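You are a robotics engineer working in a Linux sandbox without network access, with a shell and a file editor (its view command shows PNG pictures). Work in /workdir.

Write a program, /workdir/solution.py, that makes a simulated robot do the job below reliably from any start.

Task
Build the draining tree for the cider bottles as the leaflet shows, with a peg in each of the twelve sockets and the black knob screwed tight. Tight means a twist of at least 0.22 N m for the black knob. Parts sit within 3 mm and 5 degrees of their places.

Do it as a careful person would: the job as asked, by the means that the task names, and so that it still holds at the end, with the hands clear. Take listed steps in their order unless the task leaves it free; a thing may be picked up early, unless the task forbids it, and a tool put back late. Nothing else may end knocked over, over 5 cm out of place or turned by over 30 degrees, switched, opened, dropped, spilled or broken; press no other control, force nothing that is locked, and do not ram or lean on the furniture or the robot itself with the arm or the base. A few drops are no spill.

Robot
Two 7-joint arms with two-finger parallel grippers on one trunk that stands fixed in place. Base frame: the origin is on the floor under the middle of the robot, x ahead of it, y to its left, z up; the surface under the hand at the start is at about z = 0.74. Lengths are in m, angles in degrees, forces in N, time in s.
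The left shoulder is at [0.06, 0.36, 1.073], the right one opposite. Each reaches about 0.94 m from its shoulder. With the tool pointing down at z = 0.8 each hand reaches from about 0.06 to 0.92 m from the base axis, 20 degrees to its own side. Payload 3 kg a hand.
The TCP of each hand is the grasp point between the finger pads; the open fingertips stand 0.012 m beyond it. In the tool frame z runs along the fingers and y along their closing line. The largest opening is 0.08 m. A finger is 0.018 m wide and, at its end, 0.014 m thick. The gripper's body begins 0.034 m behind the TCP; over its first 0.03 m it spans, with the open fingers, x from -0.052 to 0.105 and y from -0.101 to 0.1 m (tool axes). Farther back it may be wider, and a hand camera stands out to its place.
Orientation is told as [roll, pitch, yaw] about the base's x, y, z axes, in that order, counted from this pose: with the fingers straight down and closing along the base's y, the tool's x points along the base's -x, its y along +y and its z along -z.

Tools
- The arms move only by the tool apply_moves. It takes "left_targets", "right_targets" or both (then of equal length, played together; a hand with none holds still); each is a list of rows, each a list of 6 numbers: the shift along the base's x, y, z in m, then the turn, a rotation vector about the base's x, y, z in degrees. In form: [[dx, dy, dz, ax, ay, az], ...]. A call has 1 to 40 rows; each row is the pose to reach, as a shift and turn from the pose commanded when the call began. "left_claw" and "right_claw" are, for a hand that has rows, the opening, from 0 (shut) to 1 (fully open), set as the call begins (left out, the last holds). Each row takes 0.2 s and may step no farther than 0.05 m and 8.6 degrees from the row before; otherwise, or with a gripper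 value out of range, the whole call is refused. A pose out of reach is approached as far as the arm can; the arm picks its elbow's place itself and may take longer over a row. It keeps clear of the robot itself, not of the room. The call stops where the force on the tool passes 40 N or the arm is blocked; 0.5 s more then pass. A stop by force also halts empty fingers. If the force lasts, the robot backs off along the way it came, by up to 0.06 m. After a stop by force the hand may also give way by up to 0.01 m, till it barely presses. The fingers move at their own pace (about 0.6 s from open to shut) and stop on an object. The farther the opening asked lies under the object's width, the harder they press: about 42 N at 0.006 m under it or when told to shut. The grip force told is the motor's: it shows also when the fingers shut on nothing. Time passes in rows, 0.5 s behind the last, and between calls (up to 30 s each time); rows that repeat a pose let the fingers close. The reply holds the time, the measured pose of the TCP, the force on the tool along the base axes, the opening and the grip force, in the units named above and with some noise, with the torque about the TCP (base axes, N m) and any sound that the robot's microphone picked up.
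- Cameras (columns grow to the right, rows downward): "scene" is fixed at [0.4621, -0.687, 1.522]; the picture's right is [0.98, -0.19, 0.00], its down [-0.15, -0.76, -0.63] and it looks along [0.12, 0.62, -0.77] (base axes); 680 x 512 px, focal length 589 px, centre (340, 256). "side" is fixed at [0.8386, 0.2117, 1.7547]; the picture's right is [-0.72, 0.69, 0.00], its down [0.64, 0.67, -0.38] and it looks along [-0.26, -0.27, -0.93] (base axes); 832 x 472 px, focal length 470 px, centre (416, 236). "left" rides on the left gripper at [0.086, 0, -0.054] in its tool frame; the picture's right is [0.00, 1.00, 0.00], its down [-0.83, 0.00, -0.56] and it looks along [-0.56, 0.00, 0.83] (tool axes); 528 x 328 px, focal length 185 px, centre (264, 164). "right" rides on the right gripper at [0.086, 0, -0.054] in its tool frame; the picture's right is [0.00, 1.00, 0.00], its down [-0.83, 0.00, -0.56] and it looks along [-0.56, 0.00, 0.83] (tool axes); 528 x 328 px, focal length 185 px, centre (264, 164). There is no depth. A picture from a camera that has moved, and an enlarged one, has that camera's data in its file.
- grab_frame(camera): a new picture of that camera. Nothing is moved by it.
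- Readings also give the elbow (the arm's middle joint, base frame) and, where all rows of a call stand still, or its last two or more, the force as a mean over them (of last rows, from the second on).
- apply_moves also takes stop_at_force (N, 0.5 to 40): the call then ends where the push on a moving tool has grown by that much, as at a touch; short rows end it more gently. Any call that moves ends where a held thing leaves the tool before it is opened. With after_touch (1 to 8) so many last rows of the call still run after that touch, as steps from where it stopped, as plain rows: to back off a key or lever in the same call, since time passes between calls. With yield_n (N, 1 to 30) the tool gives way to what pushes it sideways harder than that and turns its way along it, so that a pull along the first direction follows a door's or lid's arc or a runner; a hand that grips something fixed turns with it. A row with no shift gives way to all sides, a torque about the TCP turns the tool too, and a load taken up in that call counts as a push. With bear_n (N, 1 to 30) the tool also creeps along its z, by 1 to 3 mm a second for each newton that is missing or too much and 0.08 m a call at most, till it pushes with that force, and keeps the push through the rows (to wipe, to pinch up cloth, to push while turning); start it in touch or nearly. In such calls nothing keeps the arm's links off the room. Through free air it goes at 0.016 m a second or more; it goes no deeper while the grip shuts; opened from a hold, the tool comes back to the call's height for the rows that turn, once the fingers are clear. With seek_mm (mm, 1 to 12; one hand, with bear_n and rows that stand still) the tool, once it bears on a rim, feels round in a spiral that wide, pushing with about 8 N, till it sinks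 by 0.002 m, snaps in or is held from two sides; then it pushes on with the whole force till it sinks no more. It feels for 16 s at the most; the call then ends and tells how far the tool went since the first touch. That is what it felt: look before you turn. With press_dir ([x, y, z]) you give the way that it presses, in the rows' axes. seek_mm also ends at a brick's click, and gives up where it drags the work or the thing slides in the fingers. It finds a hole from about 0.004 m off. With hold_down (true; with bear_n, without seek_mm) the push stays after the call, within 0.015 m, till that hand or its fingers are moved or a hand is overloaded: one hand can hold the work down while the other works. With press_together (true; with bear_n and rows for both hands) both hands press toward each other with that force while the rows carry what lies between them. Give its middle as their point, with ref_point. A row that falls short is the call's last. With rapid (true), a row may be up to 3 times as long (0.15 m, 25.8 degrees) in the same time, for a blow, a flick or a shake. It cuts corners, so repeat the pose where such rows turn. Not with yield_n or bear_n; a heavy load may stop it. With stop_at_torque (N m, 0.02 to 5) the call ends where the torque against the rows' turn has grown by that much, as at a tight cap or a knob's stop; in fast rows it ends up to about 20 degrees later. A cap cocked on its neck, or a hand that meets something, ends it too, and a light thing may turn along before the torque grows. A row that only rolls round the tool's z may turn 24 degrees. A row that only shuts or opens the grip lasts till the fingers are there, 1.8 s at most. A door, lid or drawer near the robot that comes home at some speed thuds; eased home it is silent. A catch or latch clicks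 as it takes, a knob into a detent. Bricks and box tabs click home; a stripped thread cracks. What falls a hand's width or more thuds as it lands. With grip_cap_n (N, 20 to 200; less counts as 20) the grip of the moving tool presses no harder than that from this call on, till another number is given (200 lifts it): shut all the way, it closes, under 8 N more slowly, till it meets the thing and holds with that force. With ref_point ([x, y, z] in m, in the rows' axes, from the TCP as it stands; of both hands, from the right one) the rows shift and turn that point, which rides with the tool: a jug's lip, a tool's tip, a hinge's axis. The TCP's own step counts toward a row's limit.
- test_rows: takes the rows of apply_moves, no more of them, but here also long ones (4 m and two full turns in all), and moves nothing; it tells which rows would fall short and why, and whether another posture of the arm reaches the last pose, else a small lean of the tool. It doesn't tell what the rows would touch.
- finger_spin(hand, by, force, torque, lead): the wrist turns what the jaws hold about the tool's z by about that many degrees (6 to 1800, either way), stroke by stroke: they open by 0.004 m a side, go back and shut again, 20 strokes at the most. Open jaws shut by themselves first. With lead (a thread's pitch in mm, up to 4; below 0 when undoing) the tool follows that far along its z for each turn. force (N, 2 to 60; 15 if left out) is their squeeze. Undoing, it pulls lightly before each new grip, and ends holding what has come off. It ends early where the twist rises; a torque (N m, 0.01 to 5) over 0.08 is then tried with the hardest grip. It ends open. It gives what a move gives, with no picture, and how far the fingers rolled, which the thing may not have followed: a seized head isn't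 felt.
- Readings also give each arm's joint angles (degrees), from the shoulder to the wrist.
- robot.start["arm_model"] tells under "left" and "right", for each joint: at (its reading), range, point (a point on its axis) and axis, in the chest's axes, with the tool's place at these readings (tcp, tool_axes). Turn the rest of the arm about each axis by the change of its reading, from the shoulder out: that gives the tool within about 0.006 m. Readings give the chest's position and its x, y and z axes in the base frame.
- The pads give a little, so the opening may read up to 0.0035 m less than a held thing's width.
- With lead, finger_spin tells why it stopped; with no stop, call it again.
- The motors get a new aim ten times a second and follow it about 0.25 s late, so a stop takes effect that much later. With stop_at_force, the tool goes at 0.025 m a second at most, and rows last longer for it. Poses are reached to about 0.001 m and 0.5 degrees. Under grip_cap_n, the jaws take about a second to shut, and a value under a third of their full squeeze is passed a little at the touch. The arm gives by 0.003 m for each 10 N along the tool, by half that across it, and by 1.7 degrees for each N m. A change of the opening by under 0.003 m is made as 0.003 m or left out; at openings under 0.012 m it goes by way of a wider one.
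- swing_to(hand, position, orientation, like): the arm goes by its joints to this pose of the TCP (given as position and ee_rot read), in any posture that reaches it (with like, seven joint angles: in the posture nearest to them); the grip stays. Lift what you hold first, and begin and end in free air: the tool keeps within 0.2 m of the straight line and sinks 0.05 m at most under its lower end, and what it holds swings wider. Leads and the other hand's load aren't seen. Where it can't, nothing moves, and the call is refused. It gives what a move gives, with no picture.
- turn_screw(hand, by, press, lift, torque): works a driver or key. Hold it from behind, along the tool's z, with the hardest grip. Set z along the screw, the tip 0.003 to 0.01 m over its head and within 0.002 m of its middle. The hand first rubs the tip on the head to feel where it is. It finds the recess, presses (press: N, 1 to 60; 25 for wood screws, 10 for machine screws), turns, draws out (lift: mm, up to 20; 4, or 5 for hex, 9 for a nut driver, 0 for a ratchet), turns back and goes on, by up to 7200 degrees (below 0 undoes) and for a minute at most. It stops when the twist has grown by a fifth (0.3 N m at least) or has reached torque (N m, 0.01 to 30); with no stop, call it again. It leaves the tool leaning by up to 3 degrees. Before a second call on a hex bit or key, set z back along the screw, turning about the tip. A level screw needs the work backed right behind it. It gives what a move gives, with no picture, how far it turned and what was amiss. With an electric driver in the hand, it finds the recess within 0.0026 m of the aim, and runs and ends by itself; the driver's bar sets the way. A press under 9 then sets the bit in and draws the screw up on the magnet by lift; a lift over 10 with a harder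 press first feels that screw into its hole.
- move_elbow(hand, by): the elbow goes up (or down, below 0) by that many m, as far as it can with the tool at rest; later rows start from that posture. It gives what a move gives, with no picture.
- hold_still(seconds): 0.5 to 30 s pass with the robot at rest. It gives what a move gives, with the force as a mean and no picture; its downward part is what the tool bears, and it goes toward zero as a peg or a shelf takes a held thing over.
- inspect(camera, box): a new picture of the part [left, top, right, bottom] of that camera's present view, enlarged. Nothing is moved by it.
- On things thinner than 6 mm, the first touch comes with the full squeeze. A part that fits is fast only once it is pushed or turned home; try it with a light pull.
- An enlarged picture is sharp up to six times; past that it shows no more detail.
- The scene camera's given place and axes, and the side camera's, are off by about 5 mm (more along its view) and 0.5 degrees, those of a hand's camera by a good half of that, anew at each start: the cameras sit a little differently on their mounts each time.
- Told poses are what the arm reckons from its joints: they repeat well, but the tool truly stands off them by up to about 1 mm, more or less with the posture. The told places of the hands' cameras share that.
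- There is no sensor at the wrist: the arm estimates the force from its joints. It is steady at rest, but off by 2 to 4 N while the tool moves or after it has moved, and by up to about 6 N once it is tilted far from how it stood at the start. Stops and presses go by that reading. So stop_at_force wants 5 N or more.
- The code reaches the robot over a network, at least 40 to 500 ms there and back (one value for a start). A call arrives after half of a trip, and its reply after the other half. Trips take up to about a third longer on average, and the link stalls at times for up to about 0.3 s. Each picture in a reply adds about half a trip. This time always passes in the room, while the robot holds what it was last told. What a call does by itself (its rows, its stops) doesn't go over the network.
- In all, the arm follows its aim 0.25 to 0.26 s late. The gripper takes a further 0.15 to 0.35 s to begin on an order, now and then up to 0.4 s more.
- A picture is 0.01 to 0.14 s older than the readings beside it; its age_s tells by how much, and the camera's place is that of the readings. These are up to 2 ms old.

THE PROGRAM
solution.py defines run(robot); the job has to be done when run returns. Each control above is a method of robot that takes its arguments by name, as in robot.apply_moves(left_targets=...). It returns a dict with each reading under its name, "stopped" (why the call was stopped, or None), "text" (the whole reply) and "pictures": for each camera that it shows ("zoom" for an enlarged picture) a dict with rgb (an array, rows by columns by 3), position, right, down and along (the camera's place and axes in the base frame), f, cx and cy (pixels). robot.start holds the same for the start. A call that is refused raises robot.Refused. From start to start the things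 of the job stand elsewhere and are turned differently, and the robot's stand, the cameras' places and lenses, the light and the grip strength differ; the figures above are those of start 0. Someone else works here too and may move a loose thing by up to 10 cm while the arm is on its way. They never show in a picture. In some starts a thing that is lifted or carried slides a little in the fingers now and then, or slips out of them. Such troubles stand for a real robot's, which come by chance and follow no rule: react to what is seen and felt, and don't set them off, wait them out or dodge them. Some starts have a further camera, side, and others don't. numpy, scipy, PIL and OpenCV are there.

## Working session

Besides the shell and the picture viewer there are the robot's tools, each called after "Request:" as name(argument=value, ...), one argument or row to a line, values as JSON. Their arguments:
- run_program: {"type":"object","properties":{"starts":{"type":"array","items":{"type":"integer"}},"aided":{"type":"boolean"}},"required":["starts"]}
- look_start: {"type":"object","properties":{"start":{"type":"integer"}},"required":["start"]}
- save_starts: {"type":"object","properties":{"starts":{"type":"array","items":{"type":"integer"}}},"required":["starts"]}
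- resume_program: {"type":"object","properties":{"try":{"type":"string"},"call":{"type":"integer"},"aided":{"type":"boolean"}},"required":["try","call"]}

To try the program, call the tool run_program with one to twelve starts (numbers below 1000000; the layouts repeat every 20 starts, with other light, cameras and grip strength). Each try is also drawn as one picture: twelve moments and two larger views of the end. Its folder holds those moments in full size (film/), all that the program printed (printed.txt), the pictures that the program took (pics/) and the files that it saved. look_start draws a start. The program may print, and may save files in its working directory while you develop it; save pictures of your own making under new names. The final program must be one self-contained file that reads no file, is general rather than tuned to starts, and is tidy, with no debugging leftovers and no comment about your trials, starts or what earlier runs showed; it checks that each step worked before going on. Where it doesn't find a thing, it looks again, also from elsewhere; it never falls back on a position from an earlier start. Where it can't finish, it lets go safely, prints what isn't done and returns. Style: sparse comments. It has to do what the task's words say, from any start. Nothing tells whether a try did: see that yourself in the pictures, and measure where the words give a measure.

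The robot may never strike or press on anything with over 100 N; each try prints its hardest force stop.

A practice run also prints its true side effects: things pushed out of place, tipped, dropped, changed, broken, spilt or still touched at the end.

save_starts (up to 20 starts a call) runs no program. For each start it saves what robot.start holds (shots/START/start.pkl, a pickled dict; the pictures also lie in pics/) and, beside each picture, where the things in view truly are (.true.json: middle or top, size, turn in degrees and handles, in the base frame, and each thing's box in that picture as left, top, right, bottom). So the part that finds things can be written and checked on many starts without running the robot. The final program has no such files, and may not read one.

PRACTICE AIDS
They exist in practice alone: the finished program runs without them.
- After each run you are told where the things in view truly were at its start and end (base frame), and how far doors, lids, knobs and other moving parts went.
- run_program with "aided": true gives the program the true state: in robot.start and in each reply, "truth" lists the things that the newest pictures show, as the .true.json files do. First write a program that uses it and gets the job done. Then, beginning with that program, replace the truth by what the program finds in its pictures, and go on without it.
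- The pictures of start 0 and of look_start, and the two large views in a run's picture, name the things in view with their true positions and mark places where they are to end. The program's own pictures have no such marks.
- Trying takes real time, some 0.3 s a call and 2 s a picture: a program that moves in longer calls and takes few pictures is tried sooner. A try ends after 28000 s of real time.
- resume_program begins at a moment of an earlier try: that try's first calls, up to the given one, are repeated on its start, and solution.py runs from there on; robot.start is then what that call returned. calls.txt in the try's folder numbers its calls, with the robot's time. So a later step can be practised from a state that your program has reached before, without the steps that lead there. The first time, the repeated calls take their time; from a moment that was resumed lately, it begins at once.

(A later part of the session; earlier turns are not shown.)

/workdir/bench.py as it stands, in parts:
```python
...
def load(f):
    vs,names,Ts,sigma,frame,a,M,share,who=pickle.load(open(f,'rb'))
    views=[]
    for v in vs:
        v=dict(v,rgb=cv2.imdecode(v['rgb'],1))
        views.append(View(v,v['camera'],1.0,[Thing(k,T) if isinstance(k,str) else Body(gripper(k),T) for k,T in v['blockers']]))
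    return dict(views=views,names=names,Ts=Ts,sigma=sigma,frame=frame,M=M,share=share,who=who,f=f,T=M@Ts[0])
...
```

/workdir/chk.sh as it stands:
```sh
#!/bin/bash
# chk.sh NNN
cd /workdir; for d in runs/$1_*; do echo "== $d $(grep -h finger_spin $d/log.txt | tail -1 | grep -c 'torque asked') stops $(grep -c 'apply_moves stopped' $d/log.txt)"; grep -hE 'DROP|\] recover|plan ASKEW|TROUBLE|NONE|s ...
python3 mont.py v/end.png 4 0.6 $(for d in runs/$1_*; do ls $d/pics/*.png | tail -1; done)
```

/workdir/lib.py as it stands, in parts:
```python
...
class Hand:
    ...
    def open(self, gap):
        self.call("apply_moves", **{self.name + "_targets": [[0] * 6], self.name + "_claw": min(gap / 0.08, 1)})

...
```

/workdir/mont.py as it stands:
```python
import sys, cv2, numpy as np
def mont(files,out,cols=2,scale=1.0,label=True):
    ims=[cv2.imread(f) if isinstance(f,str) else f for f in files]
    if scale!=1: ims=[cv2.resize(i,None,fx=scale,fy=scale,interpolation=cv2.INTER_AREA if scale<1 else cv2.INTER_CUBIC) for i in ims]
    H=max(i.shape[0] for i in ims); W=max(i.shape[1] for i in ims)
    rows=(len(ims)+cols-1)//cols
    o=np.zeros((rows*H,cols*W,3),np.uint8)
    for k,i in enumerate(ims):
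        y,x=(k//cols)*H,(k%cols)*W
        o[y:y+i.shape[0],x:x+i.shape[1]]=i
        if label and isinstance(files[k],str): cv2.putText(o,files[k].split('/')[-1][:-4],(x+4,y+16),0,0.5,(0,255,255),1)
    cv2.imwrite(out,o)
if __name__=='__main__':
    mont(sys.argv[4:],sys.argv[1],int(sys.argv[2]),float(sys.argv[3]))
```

Request:
run_program(
  starts=[1,9,2,4,7,11,14,96],
  aided=true,
)

```text
start 1: the program ran to its end; ended at 858 s after 412 calls; force stops 0; side effects: none; picture: runs/039_start1/film.png
truly, at the start (base frame, m): enamel drip dish middle [0.5, 0.054, 0.856], turned -117.0 degrees; six-socket hub middle [0.703, 0.317, 0.773], turned -53.0 degrees; tree peg middle [0.532, 0.372, 0.799], turned -92.0 degrees; tree peg middle [0.531, 0.324, 0.799], turned -92.0 degrees; tree peg middle [0.529, 0.276, 0.799], turned -92.0 degrees; tree peg middle [0.58, 0.37, 0.799], turned -92.0 degrees; tree peg middle [0.579, 0.322, 0.799], turned -92.0 degrees; tree peg middle [0.577, 0.274, 0.799], turned -92.0 degrees; six-socket hub middle [0.662, -0.205, 0.773], turned -22.0 degrees; tree peg middle [0.487, -0.204, 0.799], turned -89.0 degrees; tree peg middle [0.487, -0.252, 0.799], turned -89.0 degrees; tree peg middle [0.488, -0.3, 0.799], turned -89.0 degrees; tree peg middle [0.535, -0.203, 0.799], turned -89.0 degrees; tree peg middle [0.535, -0.251, 0.799], turned -89.0 degrees; tree peg middle [0.536, -0.299, 0.799], turned -89.0 degrees; blue spacer middle [0.359, 0.238, 0.762], turned 32.0 degrees
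truly, at the end (base frame, m): enamel drip dish middle [0.5, 0.054, 0.856], turned -117.0 degrees; six-socket hub middle [0.5, 0.054, 0.803], turned -88.0 degrees; tree peg middle [0.525, 0.1, 0.935], turned -53.0 degrees; tree peg middle [0.546, 0.029, 0.824], turned -44.0 degrees; tree peg middle [0.455, 0.027, 0.824], turned 124.0 degrees; tree peg middle [0.474, 0.008, 0.935], turned -170.0 degrees; tree peg middle [0.545, 0.081, 0.824], turned -56.0 degrees; tree peg middle [0.473, 0.099, 0.935], turned -5.0 degrees; six-socket hub middle [0.5, 0.054, 0.914], turned -59.0 degrees; tree peg middle [0.552, 0.055, 0.935], turned -50.0 degrees; tree peg middle [0.527, 0.009, 0.935], turned -96.0 degrees; tree peg middle [0.447, 0.053, 0.935], turned -38.0 degrees; tree peg middle [0.502, 0.001, 0.824], turned -72.0 degrees; tree peg middle [0.499, 0.106, 0.824], turned 62.0 degrees; tree peg middle [0.454, 0.078, 0.824], turned 14.0 degrees; blue spacer middle [0.5, 0.054, 0.858], turned -41.0 degrees
the spacer has slipped out of the fingers; trying again

start 9: the program ran to its end; ended at 825 s after 405 calls; force stops 0; side effects: none; picture: runs/039_start9/film.png
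truly, at the start (base frame, m): enamel drip dish middle [0.469, 0.108, 0.856], turned -3.0 degrees; six-socket hub middle [0.718, 0.279, 0.773], turned 106.0 degrees; tree peg middle [0.448, 0.369, 0.799], turned -62.0 degrees; tree peg middle [0.47, 0.327, 0.799], turned -62.0 degrees; tree peg middle [0.493, 0.285, 0.799], turned -62.0 degrees; tree peg middle [0.49, 0.392, 0.799], turned -62.0 degrees; tree peg middle [0.513, 0.349, 0.799], turned -62.0 degrees; tree peg middle [0.535, 0.307, 0.799], turned -62.0 degrees; six-socket hub middle [0.703, 0.132, 0.773], turned -69.0 degrees; tree peg middle [0.435, -0.076, 0.799], turned -72.0 degrees; tree peg middle [0.45, -0.122, 0.799], turned -72.0 degrees; tree peg middle [0.465, -0.167, 0.799], turned -72.0 degrees; tree peg middle [0.48, -0.061, 0.799], turned -72.0 degrees; tree peg middle [0.495, -0.107, 0.799], turned -72.0 degrees; tree peg middle [0.511, -0.152, 0.799], turned -72.0 degrees; blue spacer middle [0.555, 0.495, 0.762], turned 1.0 degrees
truly, at the end (base frame, m): enamel drip dish middle [0.469, 0.108, 0.856], turned -3.0 degrees; six-socket hub middle [0.469, 0.108, 0.803], turned 87.0 degrees; tree peg middle [0.417, 0.109, 0.935], turned -143.0 degrees; tree peg middle [0.442, 0.063, 0.935], turned -175.0 degrees; tree peg middle [0.422, 0.084, 0.824], turned 98.0 degrees; tree peg middle [0.516, 0.132, 0.824], turned -65.0 degrees; tree peg middle [0.466, 0.055, 0.824], turned -136.0 degrees; tree peg middle [0.521, 0.108, 0.935], turned -21.0 degrees; six-socket hub middle [0.469, 0.108, 0.914], turned -61.0 degrees; tree peg middle [0.443, 0.154, 0.935], turned -113.0 degrees; tree peg middle [0.495, 0.063, 0.935], turned -51.0 degrees; tree peg middle [0.425, 0.136, 0.824], turned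 33.0 degrees; tree peg middle [0.513, 0.079, 0.824], turned -34.0 degrees; tree peg middle [0.496, 0.153, 0.935], turned 9.0 degrees; tree peg middle [0.473, 0.16, 0.824], turned -1.0 degrees; blue spacer middle [0.469, 0.108, 0.858], turned 22.0 degrees
the spacer has slipped out of the fingers; trying again
the spacer has slipped out of the fingers; trying again

start 2: the program ran to its end; ended at 1032 s after 453 calls; force stops 0; side effects: none; picture: runs/039_start2/film.png
truly, at the start (base frame, m): enamel drip dish middle [0.685, -0.008, 0.856], turned 98.0 degrees; six-socket hub middle [0.828, 0.21, 0.773], turned -9.0 degrees; tree peg middle [0.629, 0.326, 0.799], turned -64.0 degrees; tree peg middle [0.65, 0.283, 0.799], turned -64.0 degrees; tree peg middle [0.671, 0.24, 0.799], turned -64.0 degrees; tree peg middle [0.672, 0.347, 0.799], turned -64.0 degrees; tree peg middle [0.693, 0.304, 0.799], turned -64.0 degrees; tree peg middle [0.714, 0.261, 0.799], turned -64.0 degrees; six-socket hub middle [0.721, -0.198, 0.773], turned 98.0 degrees; tree peg middle [0.497, -0.197, 0.799], turned -112.0 degrees; tree peg middle [0.479, -0.241, 0.799], turned -112.0 degrees; tree peg middle [0.461, -0.286, 0.799], turned -112.0 degrees; tree peg middle [0.542, -0.215, 0.799], turned -112.0 degrees; tree peg middle [0.523, -0.259, 0.799], turned -112.0 degrees; tree peg middle [0.505, -0.304, 0.799], turned -112.0 degrees; blue spacer middle [0.641, 0.152, 0.762], turned -111.0 degrees
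truly, at the end (base frame, m): enamel drip dish middle [0.685, -0.008, 0.856], turned 98.0 degrees; six-socket hub middle [0.685, -0.007, 0.914], turned -62.0 degrees; tree peg middle [0.685, 0.044, 0.824], turned 3.0 degrees; tree peg middle [0.738, -0.009, 0.935], turned -69.0 degrees; tree peg middle [0.66, 0.039, 0.935], turned -23.0 degrees; tree peg middle [0.713, 0.038, 0.935], turned -12.0 degrees; tree peg middle [0.633, -0.005, 0.935], turned -107.0 degrees; tree peg middle [0.657, -0.051, 0.935], turned -122.0 degrees; six-socket hub middle [0.685, -0.008, 0.803], turned 90.0 degrees; tree peg middle [0.73, 0.019, 0.824], turned -138.0 degrees; tree peg middle [0.639, -0.035, 0.824], turned -83.0 degrees; tree peg middle [0.71, -0.053, 0.935], turned -109.0 degrees; tree peg middle [0.639, 0.018, 0.824], turned -10.0 degrees; tree peg middle [0.685, -0.061, 0.824], turned -156.0 degrees; tree peg middle [0.73, -0.034, 0.824], turned 174.0 degrees; blue spacer middle [0.685, -0.008, 0.858], turned -103.0 degrees
the hub has slipped out of the fingers; trying again
the hub has slipped out of the fingers; trying again

start 4: the program ran to its end; ended at 1052 s after 530 calls; force stops 0; side effects: none; picture: runs/039_start4/film.png
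truly, at the start (base frame, m): enamel drip dish middle [0.591, 0.009, 0.856], turned 117.0 degrees; six-socket hub middle [0.714, 0.313, 0.773], turned 34.0 degrees; tree peg middle [0.541, 0.357, 0.799], turned -119.0 degrees; tree peg middle [0.518, 0.315, 0.799], turned -119.0 degrees; tree peg middle [0.495, 0.272, 0.799], turned -119.0 degrees; tree peg middle [0.583, 0.334, 0.799], turned -119.0 degrees; tree peg middle [0.56, 0.292, 0.799], turned -119.0 degrees; tree peg middle [0.537, 0.249, 0.799], turned -119.0 degrees; six-socket hub middle [0.65, -0.35, 0.773], turned 133.0 degrees; tree peg middle [0.497, -0.219, 0.799], turned -103.0 degrees; tree peg middle [0.486, -0.266, 0.799], turned -103.0 degrees; tree peg middle [0.475, -0.312, 0.799], turned -103.0 degrees; tree peg middle [0.544, -0.23, 0.799], turned -103.0 degrees; tree peg middle [0.533, -0.276, 0.799], turned -103.0 degrees; tree peg middle [0.522, -0.323, 0.799], turned -103.0 degrees; blue spacer middle [0.346, 0.2, 0.762], turned 34.0 degrees
truly, at the end (base frame, m): enamel drip dish middle [0.591, 0.009, 0.856], turned 117.0 degrees; six-socket hub middle [0.591, 0.009, 0.803], turned 36.0 degrees; tree peg middle [0.613, 0.057, 0.935], turned -74.0 degrees; tree peg middle [0.633, 0.04, 0.824], turned -117.0 degrees; tree peg middle [0.543, 0.031, 0.824], turned 42.0 degrees; tree peg middle [0.57, -0.039, 0.935], turned -178.0 degrees; tree peg middle [0.644, 0.015, 0.935], turned 167.0 degrees; tree peg middle [0.548, -0.021, 0.824], turned -144.0 degrees; six-socket hub middle [0.592, 0.009, 0.914], turned -174.0 degrees; tree peg middle [0.596, -0.043, 0.824], turned -125.0 degrees; tree peg middle [0.639, -0.012, 0.824], turned -44.0 degrees; tree peg middle [0.623,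 -0.033, 0.935], turned -121.0 degrees; tree peg middle [0.54, 0.004, 0.935], turned 55.0 degrees; tree peg middle [0.585, 0.062, 0.824], turned 50.0 degrees; tree peg middle [0.561, 0.051, 0.935], turned -39.0 degrees; blue spacer middle [0.591, 0.009, 0.858], turned -5.0 degrees
the spacer has slipped out of the fingers; trying again
solution.py:2120: UserWarning: Gimbal lock detected. Setting third angle to zero since it is not possible to uniquely determine all angles.
  return _swing(self, goal)

start 7: the program ran to its end; ended at 2583 s after 1163 calls; force stops 0; side effects: none; picture: runs/039_start7/film.png
truly, at the start (base frame, m): enamel drip dish middle [0.536, -0.038, 0.856], turned -68.0 degrees; six-socket hub middle [0.328, 0.173, 0.773], turned 84.0 degrees; tree peg middle [0.41, 0.255, 0.799], turned -90.0 degrees; tree peg middle [0.411, 0.207, 0.799], turned -90.0 degrees; tree peg middle [0.411, 0.159, 0.799], turned -90.0 degrees; tree peg middle [0.458, 0.255, 0.799], turned -90.0 degrees; tree peg middle [0.459, 0.207, 0.799], turned -90.0 degrees; tree peg middle [0.459, 0.159, 0.799], turned -90.0 degrees; six-socket hub middle [0.559, -0.302, 0.773], turned 51.0 degrees; tree peg middle [0.391, -0.227, 0.799], turned -84.0 degrees; tree peg middle [0.396, -0.275, 0.799], turned -84.0 degrees; tree peg middle [0.402, -0.322, 0.799], turned -84.0 degrees; tree peg middle [0.439, -0.222, 0.799], turned -84.0 degrees; tree peg middle [0.444, -0.269, 0.799], turned -84.0 degrees; tree peg middle [0.449, -0.317, 0.799], turned -84.0 degrees; blue spacer middle [0.647, 0.153, 0.762], turned 173.0 degrees
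truly, at the end (base frame, m): enamel drip dish middle [0.536, -0.038, 0.856], turned -68.0 degrees; six-socket hub middle [0.536, -0.037, 0.914], turned -4.0 degrees; tree peg middle [0.497, -0.003, 0.824], turned -27.0 degrees; tree peg middle [0.411, 0.207, 0.799], turned -90.0 degrees; tree peg middle [0.411, 0.159, 0.799], turned -90.0 degrees; tree peg middle [0.526, -0.089, 0.824], turned -170.0 degrees; tree peg middle [0.586, -0.02, 0.824], turned -62.0 degrees; tree peg middle [0.546, 0.014, 0.824], turned -68.0 degrees; six-socket hub middle [0.536, -0.037, 0.803], turned 19.0 degrees; tree peg middle [0.391, -0.227, 0.799], turned -84.0 degrees; tree peg middle [0.396, -0.275, 0.799], turned -84.0 degrees; tree peg middle [0.402, -0.322, 0.799], turned -84.0 degrees; tree peg middle [0.576, -0.072, 0.824], turned -129.0 degrees; tree peg middle [0.487, -0.054, 0.824], turned 150.0 degrees; tree peg middle [0.449, -0.317, 0.799], turned -84.0 degrees; blue spacer middle [0.537, -0.038, 0.858], turned 127.0 degrees
the hub has slipped out of the fingers; trying again
the hand didn't get where it was sent; trying again
the rod isn't seen clearly; trying again
the rod isn't seen clearly; trying again
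the rod isn't seen clearly; trying again
the rod isn't seen clearly; trying again
the rod isn't seen clearly; trying again
the rod isn't seen clearly; trying again
the rod isn't seen clearly; trying again
the rod isn't seen clearly; trying again
the rod isn't seen clearly; trying again
the rod isn't seen clearly; trying again
the rod isn't seen clearly; trying again
the rod isn't seen clearly; trying again
the rod isn't seen clearly; trying again
the rod isn't seen clearly; trying again
the rod isn't seen clearly; trying again
the rod isn't seen clearly; trying again
the rod isn't seen clearly; trying again
the rod isn't seen clearly; trying again
the rod isn't seen clearly; trying again
the rod isn't seen clearly; trying again
the rod isn't seen clearly; trying again
the rod isn't seen clearly; trying again
the rod isn't seen clearly; trying again
the rod isn't seen clearly; trying again
the rod isn't seen clearly; trying again
the rod isn't seen clearly; trying again
the rod isn't seen clearly; trying again
the rod isn't seen clearly; trying again
Stopped: no knob could be put in. Not done: the knob, the upper pegs. 6 of the 12 pegs are in.

start 11: the program ran to its end; ended at 1004 s after 489 calls; force stops 1, the hardest at 40 N; side effects: none; picture: runs/039_start11/film.png
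truly, at the start (base frame, m): enamel drip dish middle [0.75, 0.006, 0.856], turned 97.0 degrees; six-socket hub middle [0.786, 0.245, 0.773], turned 136.0 degrees; tree peg middle [0.511, 0.293, 0.799], turned -101.0 degrees; tree peg middle [0.502, 0.246, 0.799], turned -101.0 degrees; tree peg middle [0.492, 0.199, 0.799], turned -101.0 degrees; tree peg middle [0.558, 0.284, 0.799], turned -101.0 degrees; tree peg middle [0.549, 0.237, 0.799], turned -101.0 degrees; tree peg middle [0.539, 0.19, 0.799], turned -101.0 degrees; six-socket hub middle [0.822, -0.233, 0.773], turned 135.0 degrees; tree peg middle [0.553, -0.173, 0.799], turned -119.0 degrees; tree peg middle [0.53, -0.215, 0.799], turned -119.0 degrees; tree peg middle [0.507, -0.257, 0.799], turned -119.0 degrees; tree peg middle [0.595, -0.196, 0.799], turned -119.0 degrees; tree peg middle [0.572, -0.238, 0.799], turned -119.0 degrees; tree peg middle [0.549, -0.28, 0.799], turned -119.0 degrees; blue spacer middle [0.579, 0.007, 0.762], turned 50.0 degrees
truly, at the end (base frame, m): enamel drip dish middle [0.745, 0.005, 0.856], turned 95.0 degrees; six-socket hub middle [0.745, 0.005, 0.803], turned 149.0 degrees; tree peg middle [0.791, 0.03, 0.824], turned -102.0 degrees; tree peg middle [0.719, 0.05, 0.935], turned -17.0 degrees; tree peg middle [0.718, -0.041, 0.935], turned -141.0 degrees; tree peg middle [0.747, 0.058, 0.824], turned -69.0 degrees; tree peg middle [0.772, 0.049, 0.935], turned -84.0 degrees; tree peg middle [0.701, 0.033, 0.824], turned -139.0 degrees; six-socket hub middle [0.745, 0.004, 0.914], turned 179.0 degrees; tree peg middle [0.7, -0.02, 0.824], turned -144.0 degrees; tree peg middle [0.693, 0.005, 0.935], turned -48.0 degrees; tree peg middle [0.79, -0.022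, 0.824], turned -139.0 degrees; tree peg middle [0.77, -0.042, 0.935], turned -129.0 degrees; tree peg middle [0.797, 0.004, 0.935], turned 151.0 degrees; tree peg middle [0.745, -0.047, 0.824], turned -167.0 degrees; blue spacer middle [0.745, 0.005, 0.858], turned -79.0 degrees
the spacer has slipped out of the fingers; trying again
the spacer has slipped out of the fingers; trying again

start 14: the program ran to its end; ended at 898 s after 422 calls; force stops 0; side effects: none; picture: runs/039_start14/film.png
truly, at the start (base frame, m): enamel drip dish middle [0.562, 0.185, 0.856], turned -92.0 degrees; six-socket hub middle [0.758, 0.161, 0.773], turned 48.0 degrees; tree peg middle [0.541, 0.431, 0.799], turned -51.0 degrees; tree peg middle [0.571, 0.393, 0.799], turned -51.0 degrees; tree peg middle [0.601, 0.356, 0.799], turned -51.0 degrees; tree peg middle [0.579, 0.461, 0.799], turned -51.0 degrees; tree peg middle [0.609, 0.423, 0.799], turned -51.0 degrees; tree peg middle [0.639, 0.385, 0.799], turned -51.0 degrees; six-socket hub middle [0.747, -0.03, 0.773], turned -112.0 degrees; tree peg middle [0.499, -0.007, 0.799], turned -111.0 degrees; tree peg middle [0.481, -0.052, 0.799], turned -111.0 degrees; tree peg middle [0.464, -0.097, 0.799], turned -111.0 degrees; tree peg middle [0.543, -0.024, 0.799], turned -111.0 degrees; tree peg middle [0.526, -0.069, 0.799], turned -111.0 degrees; tree peg middle [0.509, -0.114, 0.799], turned -111.0 degrees; blue spacer middle [0.733, 0.553, 0.762], turned 51.0 degrees
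truly, at the end (base frame, m): enamel drip dish middle [0.576, 0.199, 0.856], turned -92.0 degrees; six-socket hub middle [0.577, 0.198, 0.803], turned 54.0 degrees; tree peg middle [0.629, 0.199, 0.935], turned -33.0 degrees; tree peg middle [0.55, 0.244, 0.935], turned -58.0 degrees; tree peg middle [0.555, 0.246, 0.824], turned -24.0 degrees; tree peg middle [0.55, 0.153, 0.935], turned -156.0 degrees; tree peg middle [0.629, 0.193, 0.824], turned -26.0 degrees; tree peg middle [0.546, 0.156, 0.824], turned -64.0 degrees; six-socket hub middle [0.576, 0.199, 0.914], turned -180.0 degrees; tree peg middle [0.603, 0.244, 0.935], turned -70.0 degrees; tree peg middle [0.524, 0.198, 0.935], turned 176.0 degrees; tree peg middle [0.603, 0.154, 0.935], turned -132.0 degrees; tree peg middle [0.608, 0.241, 0.824], turned -57.0 degrees; tree peg middle [0.598, 0.15, 0.824], turned -108.0 degrees; tree peg middle [0.524, 0.203, 0.824], turned -78.0 degrees; blue spacer middle [0.576, 0.198, 0.858], turned 78.0 degrees
the hub has slipped out of the fingers; trying again
the dish isn't where it was; trying again

start 96: the program ran to its end; ended at 875 s after 421 calls; force stops 0; side effects: none; picture: runs/039_start96/film.png
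truly, at the start (base frame, m): enamel drip dish middle [0.568, 0.127, 0.856], turned -94.0 degrees; six-socket hub middle [0.714, 0.343, 0.773], turned -92.0 degrees; tree peg middle [0.571, 0.423, 0.799], turned -98.0 degrees; tree peg middle [0.564, 0.376, 0.799], turned -98.0 degrees; tree peg middle [0.557, 0.328, 0.799], turned -98.0 degrees; tree peg middle [0.618, 0.416, 0.799], turned -98.0 degrees; tree peg middle [0.611, 0.369, 0.799], turned -98.0 degrees; tree peg middle [0.604, 0.321, 0.799], turned -98.0 degrees; six-socket hub middle [0.605, -0.059, 0.773], turned 105.0 degrees; tree peg middle [0.388, -0.071, 0.799], turned -87.0 degrees; tree peg middle [0.391, -0.119, 0.799], turned -87.0 degrees; tree peg middle [0.393, -0.167, 0.799], turned -87.0 degrees; tree peg middle [0.436, -0.069, 0.799], turned -87.0 degrees; tree peg middle [0.438, -0.117, 0.799], turned -87.0 degrees; tree peg middle [0.441, -0.165, 0.799], turned -87.0 degrees; blue spacer middle [0.621, 0.516, 0.762], turned 170.0 degrees
truly, at the end (base frame, m): enamel drip dish middle [0.661, 0.135, 0.856], turned -93.0 degrees; six-socket hub middle [0.714, 0.343, 0.773], turned -92.0 degrees; tree peg middle [0.435, -0.069, 0.799], turned -60.0 degrees; tree peg middle [0.62, 0.101, 0.824], turned 180.0 degrees; tree peg middle [0.441, -0.165, 0.799], turned 15.0 degrees; tree peg middle [0.618, 0.415, 0.799], turned -99.0 degrees; tree peg middle [0.702, 0.167, 0.824], turned -63.0 degrees; tree peg middle [0.71, 0.115, 0.824], turned -152.0 degrees; six-socket hub middle [0.661, 0.134, 0.803], turned 99.0 degrees; tree peg middle [0.388, -0.072, 0.799], turned -87.0 degrees; tree peg middle [0.39, -0.12, 0.799], turned -87.0 degrees; tree peg middle [0.653, 0.186, 0.824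], turned 65.0 degrees; tree peg middle [0.612, 0.152, 0.824], turned 22.0 degrees; tree peg middle [0.669, 0.082, 0.824], turned -32.0 degrees; tree peg middle [0.559, 0.33, 0.799], turned -56.0 degrees; blue spacer middle [0.726, 0.167, 0.76], turned -69.0 degrees
the spacer has slipped out of the fingers; trying again
no hand can take a spacer; trying again
no hand can take a spacer; trying again
no hand can take a spacer; trying again
Stopped: no spacer could be put in. Not done: the spacer, the upper hub, the washer, the knob, the upper pegs. 6 of the 12 pegs are in.
```

```bash
cd /workdir && ./chk.sh 039 | awk '!/rod isn/' | uniq -f1 | cut -c1-150 | head -150; cat /tmp/hub33.txt
```

```text
== runs/039_start1 1 stops 17
[279|175] DROP spacer over the dish at [ 482.2   88.9 1037.2]
[284|177] advance: TROUBLE the spacer has slipped out of the fingers
[314|194] recover spacer found L90 at[464.9 125.9 761.1] truth[-0.1 -0.1  1.1] cpu 10.1
[314|194] plan NONE to dish cpu 0.7
[314|194] plan NONE to table0 cpu 0.7
[314|194] plan NONE to table90 cpu 0.7
[314|194] plan ASKEW spacer to - left cost 7.03 tilt 82 lean 35 h 22 w 48 at[487.2 128.3 761. ] q[ 19.   1.   3. 155.  92.  25.  46.] cpu 11
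[349|203] bring: TROUBLE the spacer can't be brought to its place in this grip
[360|210] set_down  cpu 2.4
[375|222] recover spacer found L90 at[407.8 248.1 753. ] truth[-0.2  0.1  1. ] cpu 8.7
[375|222] plan ASKEW spacer to dish left cost 6.66 tilt 60 lean 30 h 35 w 26 at[427.4 237.1 753. ] q[ 19.   6.   1. 139.  -5.  65.  -6.] cpu
== runs/039_start11 1 stops 21
[290|184] DROP spacer over the dish at [ 722.8  -21.6 1035.5]
[295|186] advance: TROUBLE the spacer has slipped out of the fingers
[316|202] recover spacer found L90 at[701.  -64.6 763.1] truth[-0.   0.4  2.1] cpu 9.9
[316|202] plan NONE to dish cpu 0.7
[316|202] plan NONE to table0 cpu 0.7
[316|202] plan NONE to table90 cpu 0.7
[316|202] plan NONE to - cpu 12.0
[362|220] plan NONE to dish cpu 0.6
[362|220] plan NONE to table0 cpu 0.6
[362|220] plan NONE to table90 cpu 0.6
[362|220] plan ASKEW spacer to - right cost 8.16 tilt 64 lean 35 h 10 w 48 at[718.5 -78.7 763. ] q[ 71.  40. -38. 122.  40.  -2.   6.] cpu 9
[392|230] pick: TROUBLE the spacer has slipped out of the fingers
[412|246] recover spacer found L90 at[692.4 -55.2 760.8] truth[0.4 0.8 0.8] cpu 8.3
[412|246] plan NONE to dish cpu 0.7
[412|246] plan NONE to table0 cpu 0.6
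[412|246] plan NONE to table90 cpu 0.6
[412|246] plan ASKEW spacer to - right cost 6.22 tilt 92 lean 25 h 22 w 48 at[673.8 -42.5 760.8] q[ 23.  32.   4. 108.  26.  18. -48.] cpu 1
[444|254] bring: TROUBLE the spacer can't be brought to its place in this grip
[454|261] set_down  cpu 0.7
[472|274] recover spacer found L90 at[518.3  -1.4 753. ] truth[ 0.3 -0.4  1. ] cpu 8.0
[472|274] plan ASKEW spacer to dish left cost 5.48 tilt 60 lean 30 h 35 w 26 at[532.9 -18.5 753. ] q[39. 38.  1. 87. -5. 84. -7.] cpu 3.9
== runs/039_start14 1 stops 16
[302|190] DROP hub over the dish at [ 601.4  176.3 1051.6]
[307|192] advance: TROUBLE the hub has slipped out of the fingers
[393|222] recover hub found L118 at[621.9 189.7 829.7] truth[-0.1 -0.3 -0.3] dyaw 0.9 cpu 61.3
[393|222] plan ASKEW hub to dish left cost 14.43 tilt 60 lean 60 h 58 w 26 at[598.5 172.2 845.2] q[-6. 56.  4. 71. 38. 98. 23.] cpu 0.8
[429|234] SLID hub [ 0.8 -0.   0.8] [  0.1 -15.2  -0.1] n134 0.38 0.43 0.33 0.29 0.37 0.25 0.26 0.20 0.14
[440|242] find dish cpu 0.7
[440|242] bring: TROUBLE the dish isn't where it was
[454|251] set_down  cpu 0.8
== runs/039_start2 1 stops 18
[327|190] pick: TROUBLE the hub has slipped out of the fingers
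[350|206] recover hub found L0 at[882.4 215.  773. ] truth[ 0.4 -1.   0. ] dyaw -0.2 cpu 19.8
[382|219] DROP hub over the dish at [ 724.8   -8.4 1055.1]
[386|221] advance: TROUBLE the hub has slipped out of the fingers
[469|252] recover hub found L128 at[742.4 -15.4 832. ] truth[ 0.4 -0.4  1. ] dyaw -0.0 cpu 47.5
[469|252] plan NONE to dish cpu 1.2
[469|252] plan NONE to table0 cpu 1.1
[469|252] plan ASKEW hub to table65 right cost 12.72 tilt 105 lean 23 h 32 w 52 at[726.3   5.1 852.3] q[  17.   57.    6.   55.   18.   74. 
[546|284] recover hub found L67 at[523.4 245.8 776.5] truth[ 0.4 -0.2  0.5] dyaw 0.8 cpu 22.9
[546|284] plan ASKEW hub to dish left cost 3.39 tilt 60 lean 7 h 58 w 26 at[497.8 261.9 763.4] q[ 16.  11.  -1. 133.  -2.  42. -15.] cpu 3.5
== runs/039_start4 1 stops 21
[294|184] DROP spacer over the dish at [ 595.9  -32.  1037.1]
[298|186] advance: TROUBLE the spacer has slipped out of the fingers
[359|218] recover spacer found L141 at[617.2 -17.3 822.8] truth[ 0.2  0.7 -1.2] cpu 15.0
[359|218] plan NONE to dish cpu 0.7
[359|218] plan NONE to table0 cpu 0.7
[359|218] plan NONE to table90 cpu 0.7
[359|218] plan NONE to - cpu 8.3
[407|238] plan ASKEW spacer to dish right cost 8.27 tilt 15 lean 27 h 39 w 26 at[631.2 -18.8 840.4] q[24. 46.  1. 76. 19. 77. -4.] cpu 1.1
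[414|245] pick again cpu 0.2
[426|255] recover spacer found L90 at[617.8 -69.8 761. ] truth[ 0.8 -1.8 -0. ] cpu 8.7
[426|255] plan NONE to dish cpu 0.6
[426|255] plan NONE to table0 cpu 0.6
[426|255] plan NONE to table90 cpu 0.6
[426|255] plan NONE to - cpu 9.4
[469|272] plan NONE to dish cpu 0.6
[469|272] plan NONE to table0 cpu 0.6
[469|272] plan NONE to table90 cpu 0.6
[469|272] plan ASKEW spacer to - right cost 6.83 tilt 72 lean 35 h 23 w 48 at[595.7 -65.4 761. ] q[ 16.  29.   5. 108.  43.  52.  60.] cpu 9
[497|281] bring: TROUBLE the spacer can't be brought to its place in this grip
[506|288] set_down  cpu 0.5
[516|298] recover spacer found L90 at[ 682.  -194.5  753.1] truth[ 1.  -1.5  1.1] cpu 7.9
[516|298] plan ASKEW spacer to dish right cost 4.02 tilt 90 lean 0 h 35 w 26 at[ 660.2 -189.   753. ] q[ 16.  27.  -1. 109.   0.  44.  30.] 
== runs/039_start7 1 stops 11
[362|201] DROP hub over the dish at [ 500.5  -20.7 1053.3]
[367|203] advance: TROUBLE the hub has slipped out of the fingers
[1037|430] recover hub LOST L0 at[ 501.   -20.9 1030.3] cpu 283.4
[1200|489] recover hub found L79 at[487.  -27.8 838. ] truth[ 0.   0.2 -0. ] dyaw -0.4 cpu 90.0
[1200|489] plan ASKEW hub to dish right cost 18.19 tilt 60 lean 29 h 32 w 52 at[515.3 -43.7 831.8] q[ 43.  23.   4. 111. -29.  65.  85.] cpu
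[1278|525] plan NONE to dish cpu 0.7
[1508|565] advance: TROUBLE the hand didn't get where it was sent
[1531|578] find dish cpu 0.5
[1544|585] find dish cpu 0.4
[1557|592] find dish cpu 0.3
[1583|606] find dish cpu 0.4
[1648|641] find dish cpu 0.3
[1874|767] find dish cpu 0.4
[1886|774] find dish cpu 0.3
[2150|921] find dish cpu 0.4
[2162|928] find dish cpu 0.3
[2225|963] find dish cpu 0.4
[2237|970] find dish cpu 0.3
[2250|977] find dish cpu 0.2
[2262|984] find dish cpu 0.3
[2363|1040] find dish cpu 0.4
[2401|1061] find dish cpu 0.3
[2577|1159] install: TROUBLE no knob could be put in
== runs/039_start9 1 stops 17
[271|171] pick: TROUBLE the spacer has slipped out of the fingers
[293|186] recover spacer found L90 at[570.5 528.9 752.8] truth[ 0.5 -0.1  0.8] cpu 8.8
[293|186] plan ASKEW spacer to dish left cost 4.62 tilt 60 lean 30 h 35 w 26 at[581.1 548.8 752.8] q[-24.  27.  -1. 107.  19.  72.  27.] cpu
[324|198] DROP spacer over the dish at [ 484.8   73.7 1032. ]
[328|200] advance: TROUBLE the spacer has slipped out of the fingers
[347|214] recover spacer found L108 at[523.   50.4 767. ] truth[ 1.   0.4 -0. ] cpu 9.3
[347|214] plan ASKEW spacer to dish right cost 9.00 tilt 45 lean 27 h 35 w 26 at[534.7  32.4 773.8] q[ 25.  28.   6. 111.  34.  48.  62.] cp
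== runs/039_start96 0 stops 13
[43|31] find dish cpu 0.4
[322|188] DROP spacer over the dish at [ 633.7  163.1 1035.7]
[327|190] advance: TROUBLE the spacer has slipped out of the fingers
[351|205] recover spacer found L90 at[725.6 167.6 760.8] truth[-0.4  0.6  0.8] cpu 9.8
[351|205] plan NONE to dish cpu 0.8
[351|205] plan NONE to table0 cpu 0.8
[351|205] plan NONE to table90 cpu 0.8
[351|205] plan NONE to - cpu 14.5
[404|223] plan NONE to dish cpu 0.7
[404|223] plan NONE to table0 cpu 0.7
[404|223] plan NONE to table90 cpu 0.7
[404|223] plan NONE to - cpu 12.4
[404|223] plan NONE to block cpu 0.4
[448|241] plan NONE to dish cpu 0.7
[448|241] plan NONE to table0 cpu 0.7
[448|241] plan NONE to table90 cpu 0.7
[448|241] plan NONE to - cpu 13.3
[512|267] plan NONE to dish cpu 0.7
[512|267] plan NONE to table0 cpu 0.7
[512|267] plan NONE to table90 cpu 0.7
[512|267] plan NONE to - cpu 12.3
[512|267] advance: TROUBLE no hand can take a spacer
[557|285] recover spacer found L90 at[725.7 167.2 760.8] truth[-0.3  0.2  0.8] cpu 10.1
[557|285] plan NONE to dish cpu 0.7
[557|285] plan NONE to table0 cpu 0.8
[557|285] plan NONE to table90 cpu 0.7
[557|285] plan NONE to - cpu 13.9
[557|285] advance: TROUBLE no hand can take a spacer
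[745|364] recover spacer found L90 at[726.2 165.6 760.8] truth[ 0.2 -1.4  0.8] cpu 65.1
[745|364] plan NONE to dish cpu 0.7
[745|364] plan NONE to table0 cpu 0.7
[745|364] plan NONE to table90 cpu 0.7
[745|364] plan NONE to - cpu 16.1
[745|364] advance: TROUBLE no hand can take a spacer
[745|364] install: TROUBLE no spacer could be put in
hub old ok/wrong 12 0 new 28 0 of 30 leans failing [31.1 69.8]
```

```bash
cd /workdir && awk -F'[|\\]]' '$2>=489 && $2<=580' runs/039_start7/log.txt | cut -c1-210 | head -70; echo; awk -F'[|\\]]' '$2>=220 && $2<=232' runs/039_start11/log.txt | cut -c1-210
```

```text
[1200|489]   search hub 2 perch 0.07 cpu 7.2 0.49[485 -25 846]L95 0.48[485 -28 838]L125 0.46[485 -34 844]L66 0.46[505 -30 838]L125
[1200|489]   fit#118 examine hub share 0.87 d[18.7 -2.5 -0.4] r[ -3.4 -18.1  22.2] at[515.3 -43.7 831.8] L79 truth[ 0.   0.2 -0. ] dyaw -0.4
[1200|489] recover hub found L79 at[487.  -27.8 838. ] truth[ 0.   0.2 -0. ] dyaw -0.4 cpu 90.0
[1200|489] plan ASKEW hub to dish right cost 18.19 tilt 60 lean 29 h 32 w 52 at[515.3 -43.7 831.8] q[ 43.  23.   4. 111. -29.  65.  85.] cpu 0.9
[1222|495]   fit#119 locate hub share 0.88 d[ 0.1 -0.4 -1.1] r[0.1 0.1 0.1] at[516.3 -44.  831.2] L79 truth[ 1.  -0.2 -0.6] dyaw -0.3
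[1227|497]   grip gap 0.0503
[1234|501]   fit#120 measure_hold hub share 0.95 d[-0.2  0.4  0.6] r[0.3 0.3 0.3] at[536.1 -37.6 997.1] L1 truth[-0.2  0.6 -0.9] dyaw -0.1
[1234|501]   fit#121 measure_rod rod share 0.00 d[0. 0. 0.] r[ 0.  0. -0.] at[535.9 -37.4 740. ] L0 truth[-0.1  0.6  0. ]
[1234|502]   fit#122 settle dish share 0.93 d[-1.4 -0.5 -0. ] r[-0. -0.  0.] at[536.1 -38.  740. ] L0 truth[ 0.1  0.  -0. ]
[1234|502] bring last 0 q[ 13.  32.   5.  87.  41. 103.  45.] gap 0.0503 cpu 1.1
[1239|505]   right apply_moves stopped in row 34 (right hand): the force on the tool changed by as much as  p[561.  -53.6 909.7] gap 0.0503
[1246|505] feed left -0.9 F[-2.4, -2.2, -3.9] cpu 0.0
[1249|508]   fit#123 settle hub+ share 0.78 d[-0.   0.6 -0. ] r[0.1 0.  0.4] at[537.  -38.5 770. ] L0 truth[ 1.  -1.5 -0. ] dyaw -0.1
[1249|508]   fit#124 seated hub share 0.93 d[ 0.6 -0.1 -1.9] r[-0.2  0.1 -0.1] at[536.3 -38.  879.1] L0 truth[ 0.2 -0.9 -1.9] dyaw 0.4
[1249|508] thread hub 18.9 truth[ 1.  -1.5  0. ] dyaw -0.1 56.4 truth[-0.1 -0.4  0. ] dyaw 0.4 cpu 379.5
[1249|508] plan washer to dish right cost 1.41 tilt 0 lean 0 h 13 w 34 at[ 697.5 -339.2  740. ] q[  2.  28.   0. 107.  -0.  45.  62.] cpu 0.6
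[1257|513]   fit#125 settle washer share 1.00 d[-0.2 -0.2 -0. ] r[0. 0. 0.] at[ 697.2 -339.1  740. ] L0
[1261|515]   grip gap 0.0326
[1268|519]   fit#126 measure_hold washer share 1.00 d[ 0.4 -0.1 -0.5] r[-0.1  0.2  0. ] at[536.1 -37.4 996.5] L0
[1268|519]   fit#127 measure_rod rod share 0.91 d[0.4 0.1 0.7] r[ 0.  -0.1 -0. ] at[536.3 -37.3 740.7] L0 truth[0.2 0.7 0.7]
[1268|519] bring last 0 q[ 30.   8.   4. 117.  -1.  55.  65.] gap 0.0326 cpu 0.7
[1272|522]   right apply_moves stopped in row 15 (right hand): the force on the tool changed by as much as  p[536.2 -38.  960. ] gap 0.0325
[1275|522] feed left -0.6 F[1.1, -1.3, -2.2] cpu 0.0
[1278|525]   fit#128 seated washer share 0.92 d[ 0.2 -0.6 -0.3] r[0.1 0.1 0. ] at[536.2 -38.  946.7] L0
[1278|525] thread washer 18.9 truth[ 1.  -1.4  0. ] dyaw -0.1 56.4 truth[-0.  -0.4  0. ] dyaw 0.4 cpu 1.6
[1278|525] plan NONE to dish cpu 0.7
[1278|525] plan knob to table0 left cost 2.36 tilt 15 lean 15 h 22 w 39 at[ 312.8 -234.7  740. ] q[ 58.  26.   9. 117. -13.  23.  17.] cpu 0.7
[1295|534]   fit#129 settle knob share 0.96 d[ 0.7 -0.2 -0. ] r[-0. -0.  0.] at[ 311.5 -235.4  740. ] L0
[1299|536]   grip gap 0.0362
[1308|540]   fit#130 measure_hold knob share 0.95 d[0.1 0.3 0.3] r[ 0.1 -0.3  0. ] at[588.8 306.6 776. ] L0
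[1308|540] bring last 0 q[  8.  26.   1. 137.  28.   2. -33.] gap 0.0362 cpu 0.7
[1312|543]   left apply_moves stopped in row 10 (left hand): the force on the tool changed by as much as   p[589.9 308.4 761.6] gap 0.0362
[1315|543] feed left -2.7 F[-0.4, -1.7, 1.3] cpu 0.0
[1318|546]   fit#131 seated knob share 0.96 d[-0.2 -0.2 -0.1] r[-0.1 -0.  -0. ] at[590.1 308.4 739.9] L0
[1318|546] plan knob to dish left cost 0.80 tilt 0 lean 0 h 22 w 39 at[590.3 308.5 740. ] q[  6.  14.  -0. 131.   0.  36. -10.] cpu 0.6
[1324|551]   fit#132 settle knob share 0.90 d[-1.9 -0.2  0. ] r[-0. -0. -0.] at[589.9 308.8 740. ] L0
[1328|553]   grip gap 0.0362
[1337|557]   fit#133 measure_hold knob share 0.94 d[ 0.3 -0.1  0.1] r[-0.1 -0.2  0. ] at[535.9 -37.9 996.9] L0
[1337|557]   fit#134 measure_rod rod share 0.74 d[-0.7 -1.2  0.2] r[-0.1  0.  -0. ] at[535.3 -38.6 740.2] L0 truth[-0.6 -0.4  0.2]
[1337|557] bring last 0 q[ 36.  15.   4. 107.  -1.  58.  11.] gap 0.0362 cpu 0.5
[1340|560]   left apply_moves stopped in row 7 (left hand): the force on the tool changed by as much as w  p[536.7 -39.  986.6] gap 0.0362
[1342|560] feed left -0.2 F[4.2, -3.8, 0.7] cpu 0.0
[1342|561]   left finger_spin  ['fingers rolled: 1130.0', 'strokes: 7'] p[536.  -38.9 982.9] gap 0.0554
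[1409|562]   left finger_spin  ['fingers rolled: 900.0', 'strokes: 6'] p[536.  -38.9 981.6] gap 0.0564
[1476|563]   left finger_spin the twist at the wrist rose to the torque asked for ['fingers rolled: 140.0', 'strokes: 3'] p[536.2 -38.5 981.8] gap 0.0563
[1508|565] advance: TROUBLE the hand didn't get where it was sent
[1521|572]   fit#135 measure_rod rod share 0.42 d[ 1.8 -0.3 -0.1] r[ 0. -0.  0.] at[537.3 -38.6 739.9] L0 truth[ 1.3 -0.6 -0.1]
[1531|578]   fit#136 settle dish share 0.97 d[-0.7 -0.2 -0. ] r[-0. -0. -0.] at[538.2 -39.4 740. ] L0 truth[ 2.2 -1.4 -0. ]
[1531|578] find dish cpu 0.5

[362|220]   fit#67 settle block share 0.92 d[-0.9  0.1  0. ] r[-0.1 -0.1  0.1] at[ 550.8 -226.8  740. ] L0
[362|220]   fit#68 seated peg share 0.96 d[ 0.1  0.5 -0.2] r[ 0.1 -0.  -0. ] at[ 506.3 -257.   743.8] L0 truth[ 0.6  0.9 -0.2]
[362|220] plan NONE to dish cpu 0.6
[362|220] plan NONE to table0 cpu 0.6
[362|220] plan NONE to table90 cpu 0.6
[362|220] plan ASKEW spacer to - right cost 8.16 tilt 64 lean 35 h 10 w 48 at[718.5 -78.7 763. ] q[ 71.  40. -38. 122.  40.  -2.   6.] cpu 9.6
[380|226]   fit#69 locate spacer share 0.61 d[ 1.2 -1.8 -0.8] r[-0.3  0.  -0. ] at[719.7 -78.5 761. ] L90 truth[1.1 0.5 0.1]
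[380|227]   right apply_moves stopped in row 16 (right hand): the force on the tool changed by as much as  p[712.6 -73.6 764.5] gap 0.0573
[384|228]   grip gap 0.0454
[392|230] pick: TROUBLE the spacer has slipped out of the fingers
```

```bash
cd /workdir && grep -h "stopped\|swing_to" runs/039_start11/log.txt | grep -v "changed by as much" | cut -c1-220; sed -n '225,232p' runs/039_start11/calls.txt; sed -n '560,567p' runs/039_start7/calls.txt; python3 -c "
import pickle; s=pickle.load(open('shots/7/start.pkl','rb')); print(s['arm_model']['left']['range'])"
cp solution.py /tmp/sol_drop.py; cat > solution.py <<'EOF'
def run(robot):
    print(robot.start["text"][:1500])
EOF
```

```text
[441|253]   right apply_moves stopped in row 1 (right hand): the force on the tool passed its limit at 40  p[692.7 -56.  762.8] gap 0.0448
225 379.6 s apply_moves
226 379.7 s inspect
227 383.7 s apply_moves
228 389.2 s apply_moves
229 391.2 s apply_moves
230 392.3 s apply_moves
231 395.1 s swing_to
232 397.4 s swing_to
560 1342.1 s apply_moves
561 1409.2 s finger_spin
562 1476.2 s finger_spin
563 1502.5 s finger_spin
564 1503.9 s apply_moves
565 1507.6 s apply_moves
566 1510.8 s swing_to
567 1514.1 s swing_to
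[[-164.0, 164.0], [-99.0, 99.0], [-164.0, 164.0], [6.0, 174.0], [-164.0, 164.0], [-33.0, 179.0], [-209.0, 119.0]]
```

Request:
resume_program(
  try="runs/039_start7",
  call=565,
)

```text
start 7: the program ran to its end; ended at 1522 s after 0 calls; force stops 1, the hardest at 43 N; side effects: none; picture: runs/040_start7/film.png
truly, at the start (base frame, m): enamel drip dish middle [0.536, -0.038, 0.856], turned -68.0 degrees; six-socket hub middle [0.328, 0.173, 0.773], turned 84.0 degrees; tree peg middle [0.41, 0.255, 0.799], turned -90.0 degrees; tree peg middle [0.411, 0.207, 0.799], turned -90.0 degrees; tree peg middle [0.411, 0.159, 0.799], turned -90.0 degrees; tree peg middle [0.458, 0.255, 0.799], turned -90.0 degrees; tree peg middle [0.459, 0.207, 0.799], turned -90.0 degrees; tree peg middle [0.459, 0.159, 0.799], turned -90.0 degrees; six-socket hub middle [0.559, -0.302, 0.773], turned 51.0 degrees; tree peg middle [0.391, -0.227, 0.799], turned -84.0 degrees; tree peg middle [0.396, -0.275, 0.799], turned -84.0 degrees; tree peg middle [0.402, -0.322, 0.799], turned -84.0 degrees; tree peg middle [0.439, -0.222, 0.799], turned -84.0 degrees; tree peg middle [0.444, -0.269, 0.799], turned -84.0 degrees; tree peg middle [0.449, -0.317, 0.799], turned -84.0 degrees; blue spacer middle [0.647, 0.153, 0.762], turned 173.0 degrees
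truly, at the end (base frame, m): enamel drip dish middle [0.536, -0.038, 0.856], turned -68.0 degrees; six-socket hub middle [0.484, -0.038, 0.844], turned 49.0 degrees; tree peg middle [0.486, -0.021, 0.823], turned 7.0 degrees; tree peg middle [0.411, 0.207, 0.799], turned -90.0 degrees; tree peg middle [0.411, 0.159, 0.799], turned -90.0 degrees; tree peg middle [0.547, -0.089, 0.824], turned -165.0 degrees; tree peg middle [0.574, -0.002, 0.824], turned -46.0 degrees; tree peg middle [0.523, 0.013, 0.824], turned -65.0 degrees; six-socket hub middle [0.536, -0.038, 0.803], turned 43.0 degrees; tree peg middle [0.391, -0.227, 0.799], turned -84.0 degrees; tree peg middle [0.396, -0.275, 0.799], turned -84.0 degrees; tree peg middle [0.402, -0.322, 0.799], turned -84.0 degrees; tree peg middle [0.586, -0.053, 0.824], turned -126.0 degrees; tree peg middle [0.499, -0.075, 0.824], turned 170.0 degrees; tree peg middle [0.449, -0.317, 0.799], turned -84.0 degrees; blue spacer middle [0.537, -0.038, 0.859], turned -124.0 degrees
time_s: 1521.9
left_position: [0.5358, -0.0376, 1.004]
left_ee_rot: [-0.6, 0.2, 70.4]
left_ft_force: [-0.5, -1.5, 0.2]
left_wrist_torque: [0.29, -0.04, 0.35]
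left_finger_gap: 0.0712
left_grasp_force: 0.1
left_joint angles: [-21.8, 87.9, 105.3, 102.0, -85.1, 104.1, -208.6]
left_elbow: [0.3821, 0.403, 1.106]
left hand out of reach, approached as far as the arm can: row 20 (row 20: joint 7 at its end (1 is at the shoulder); short by 0.001 m and 4.0 degrees)
right_position: [0.2707, -0.6202, 1.1599]
right_ee_rot: [0.1, 0.1, -30.1]
right_ft_force: [0.0, -1.4, -2.7]
right_wrist_torque: [0.2, 0.08, 0.12]
right_finger_gap: 0.0474
right_grasp_force: 0.1
right_joint angles: [-41.4, -41.5, -7.4, 142.9, -4.9, 78.6, -15.9]
right_elbow: [-0.058, -0.27, 1.364]
left joints allow a turn about the tool's z of: [0.0, -330.0]
chest position: [0.0, 0.0002, 1.0731]
chest axes: [[1.0, 0.0001, -0.0001], [-0.0001, 1.0, 0.0001], [0.0001, -0.0001, 1.0]]
stops so far: 1, the hardest at 43 N
```

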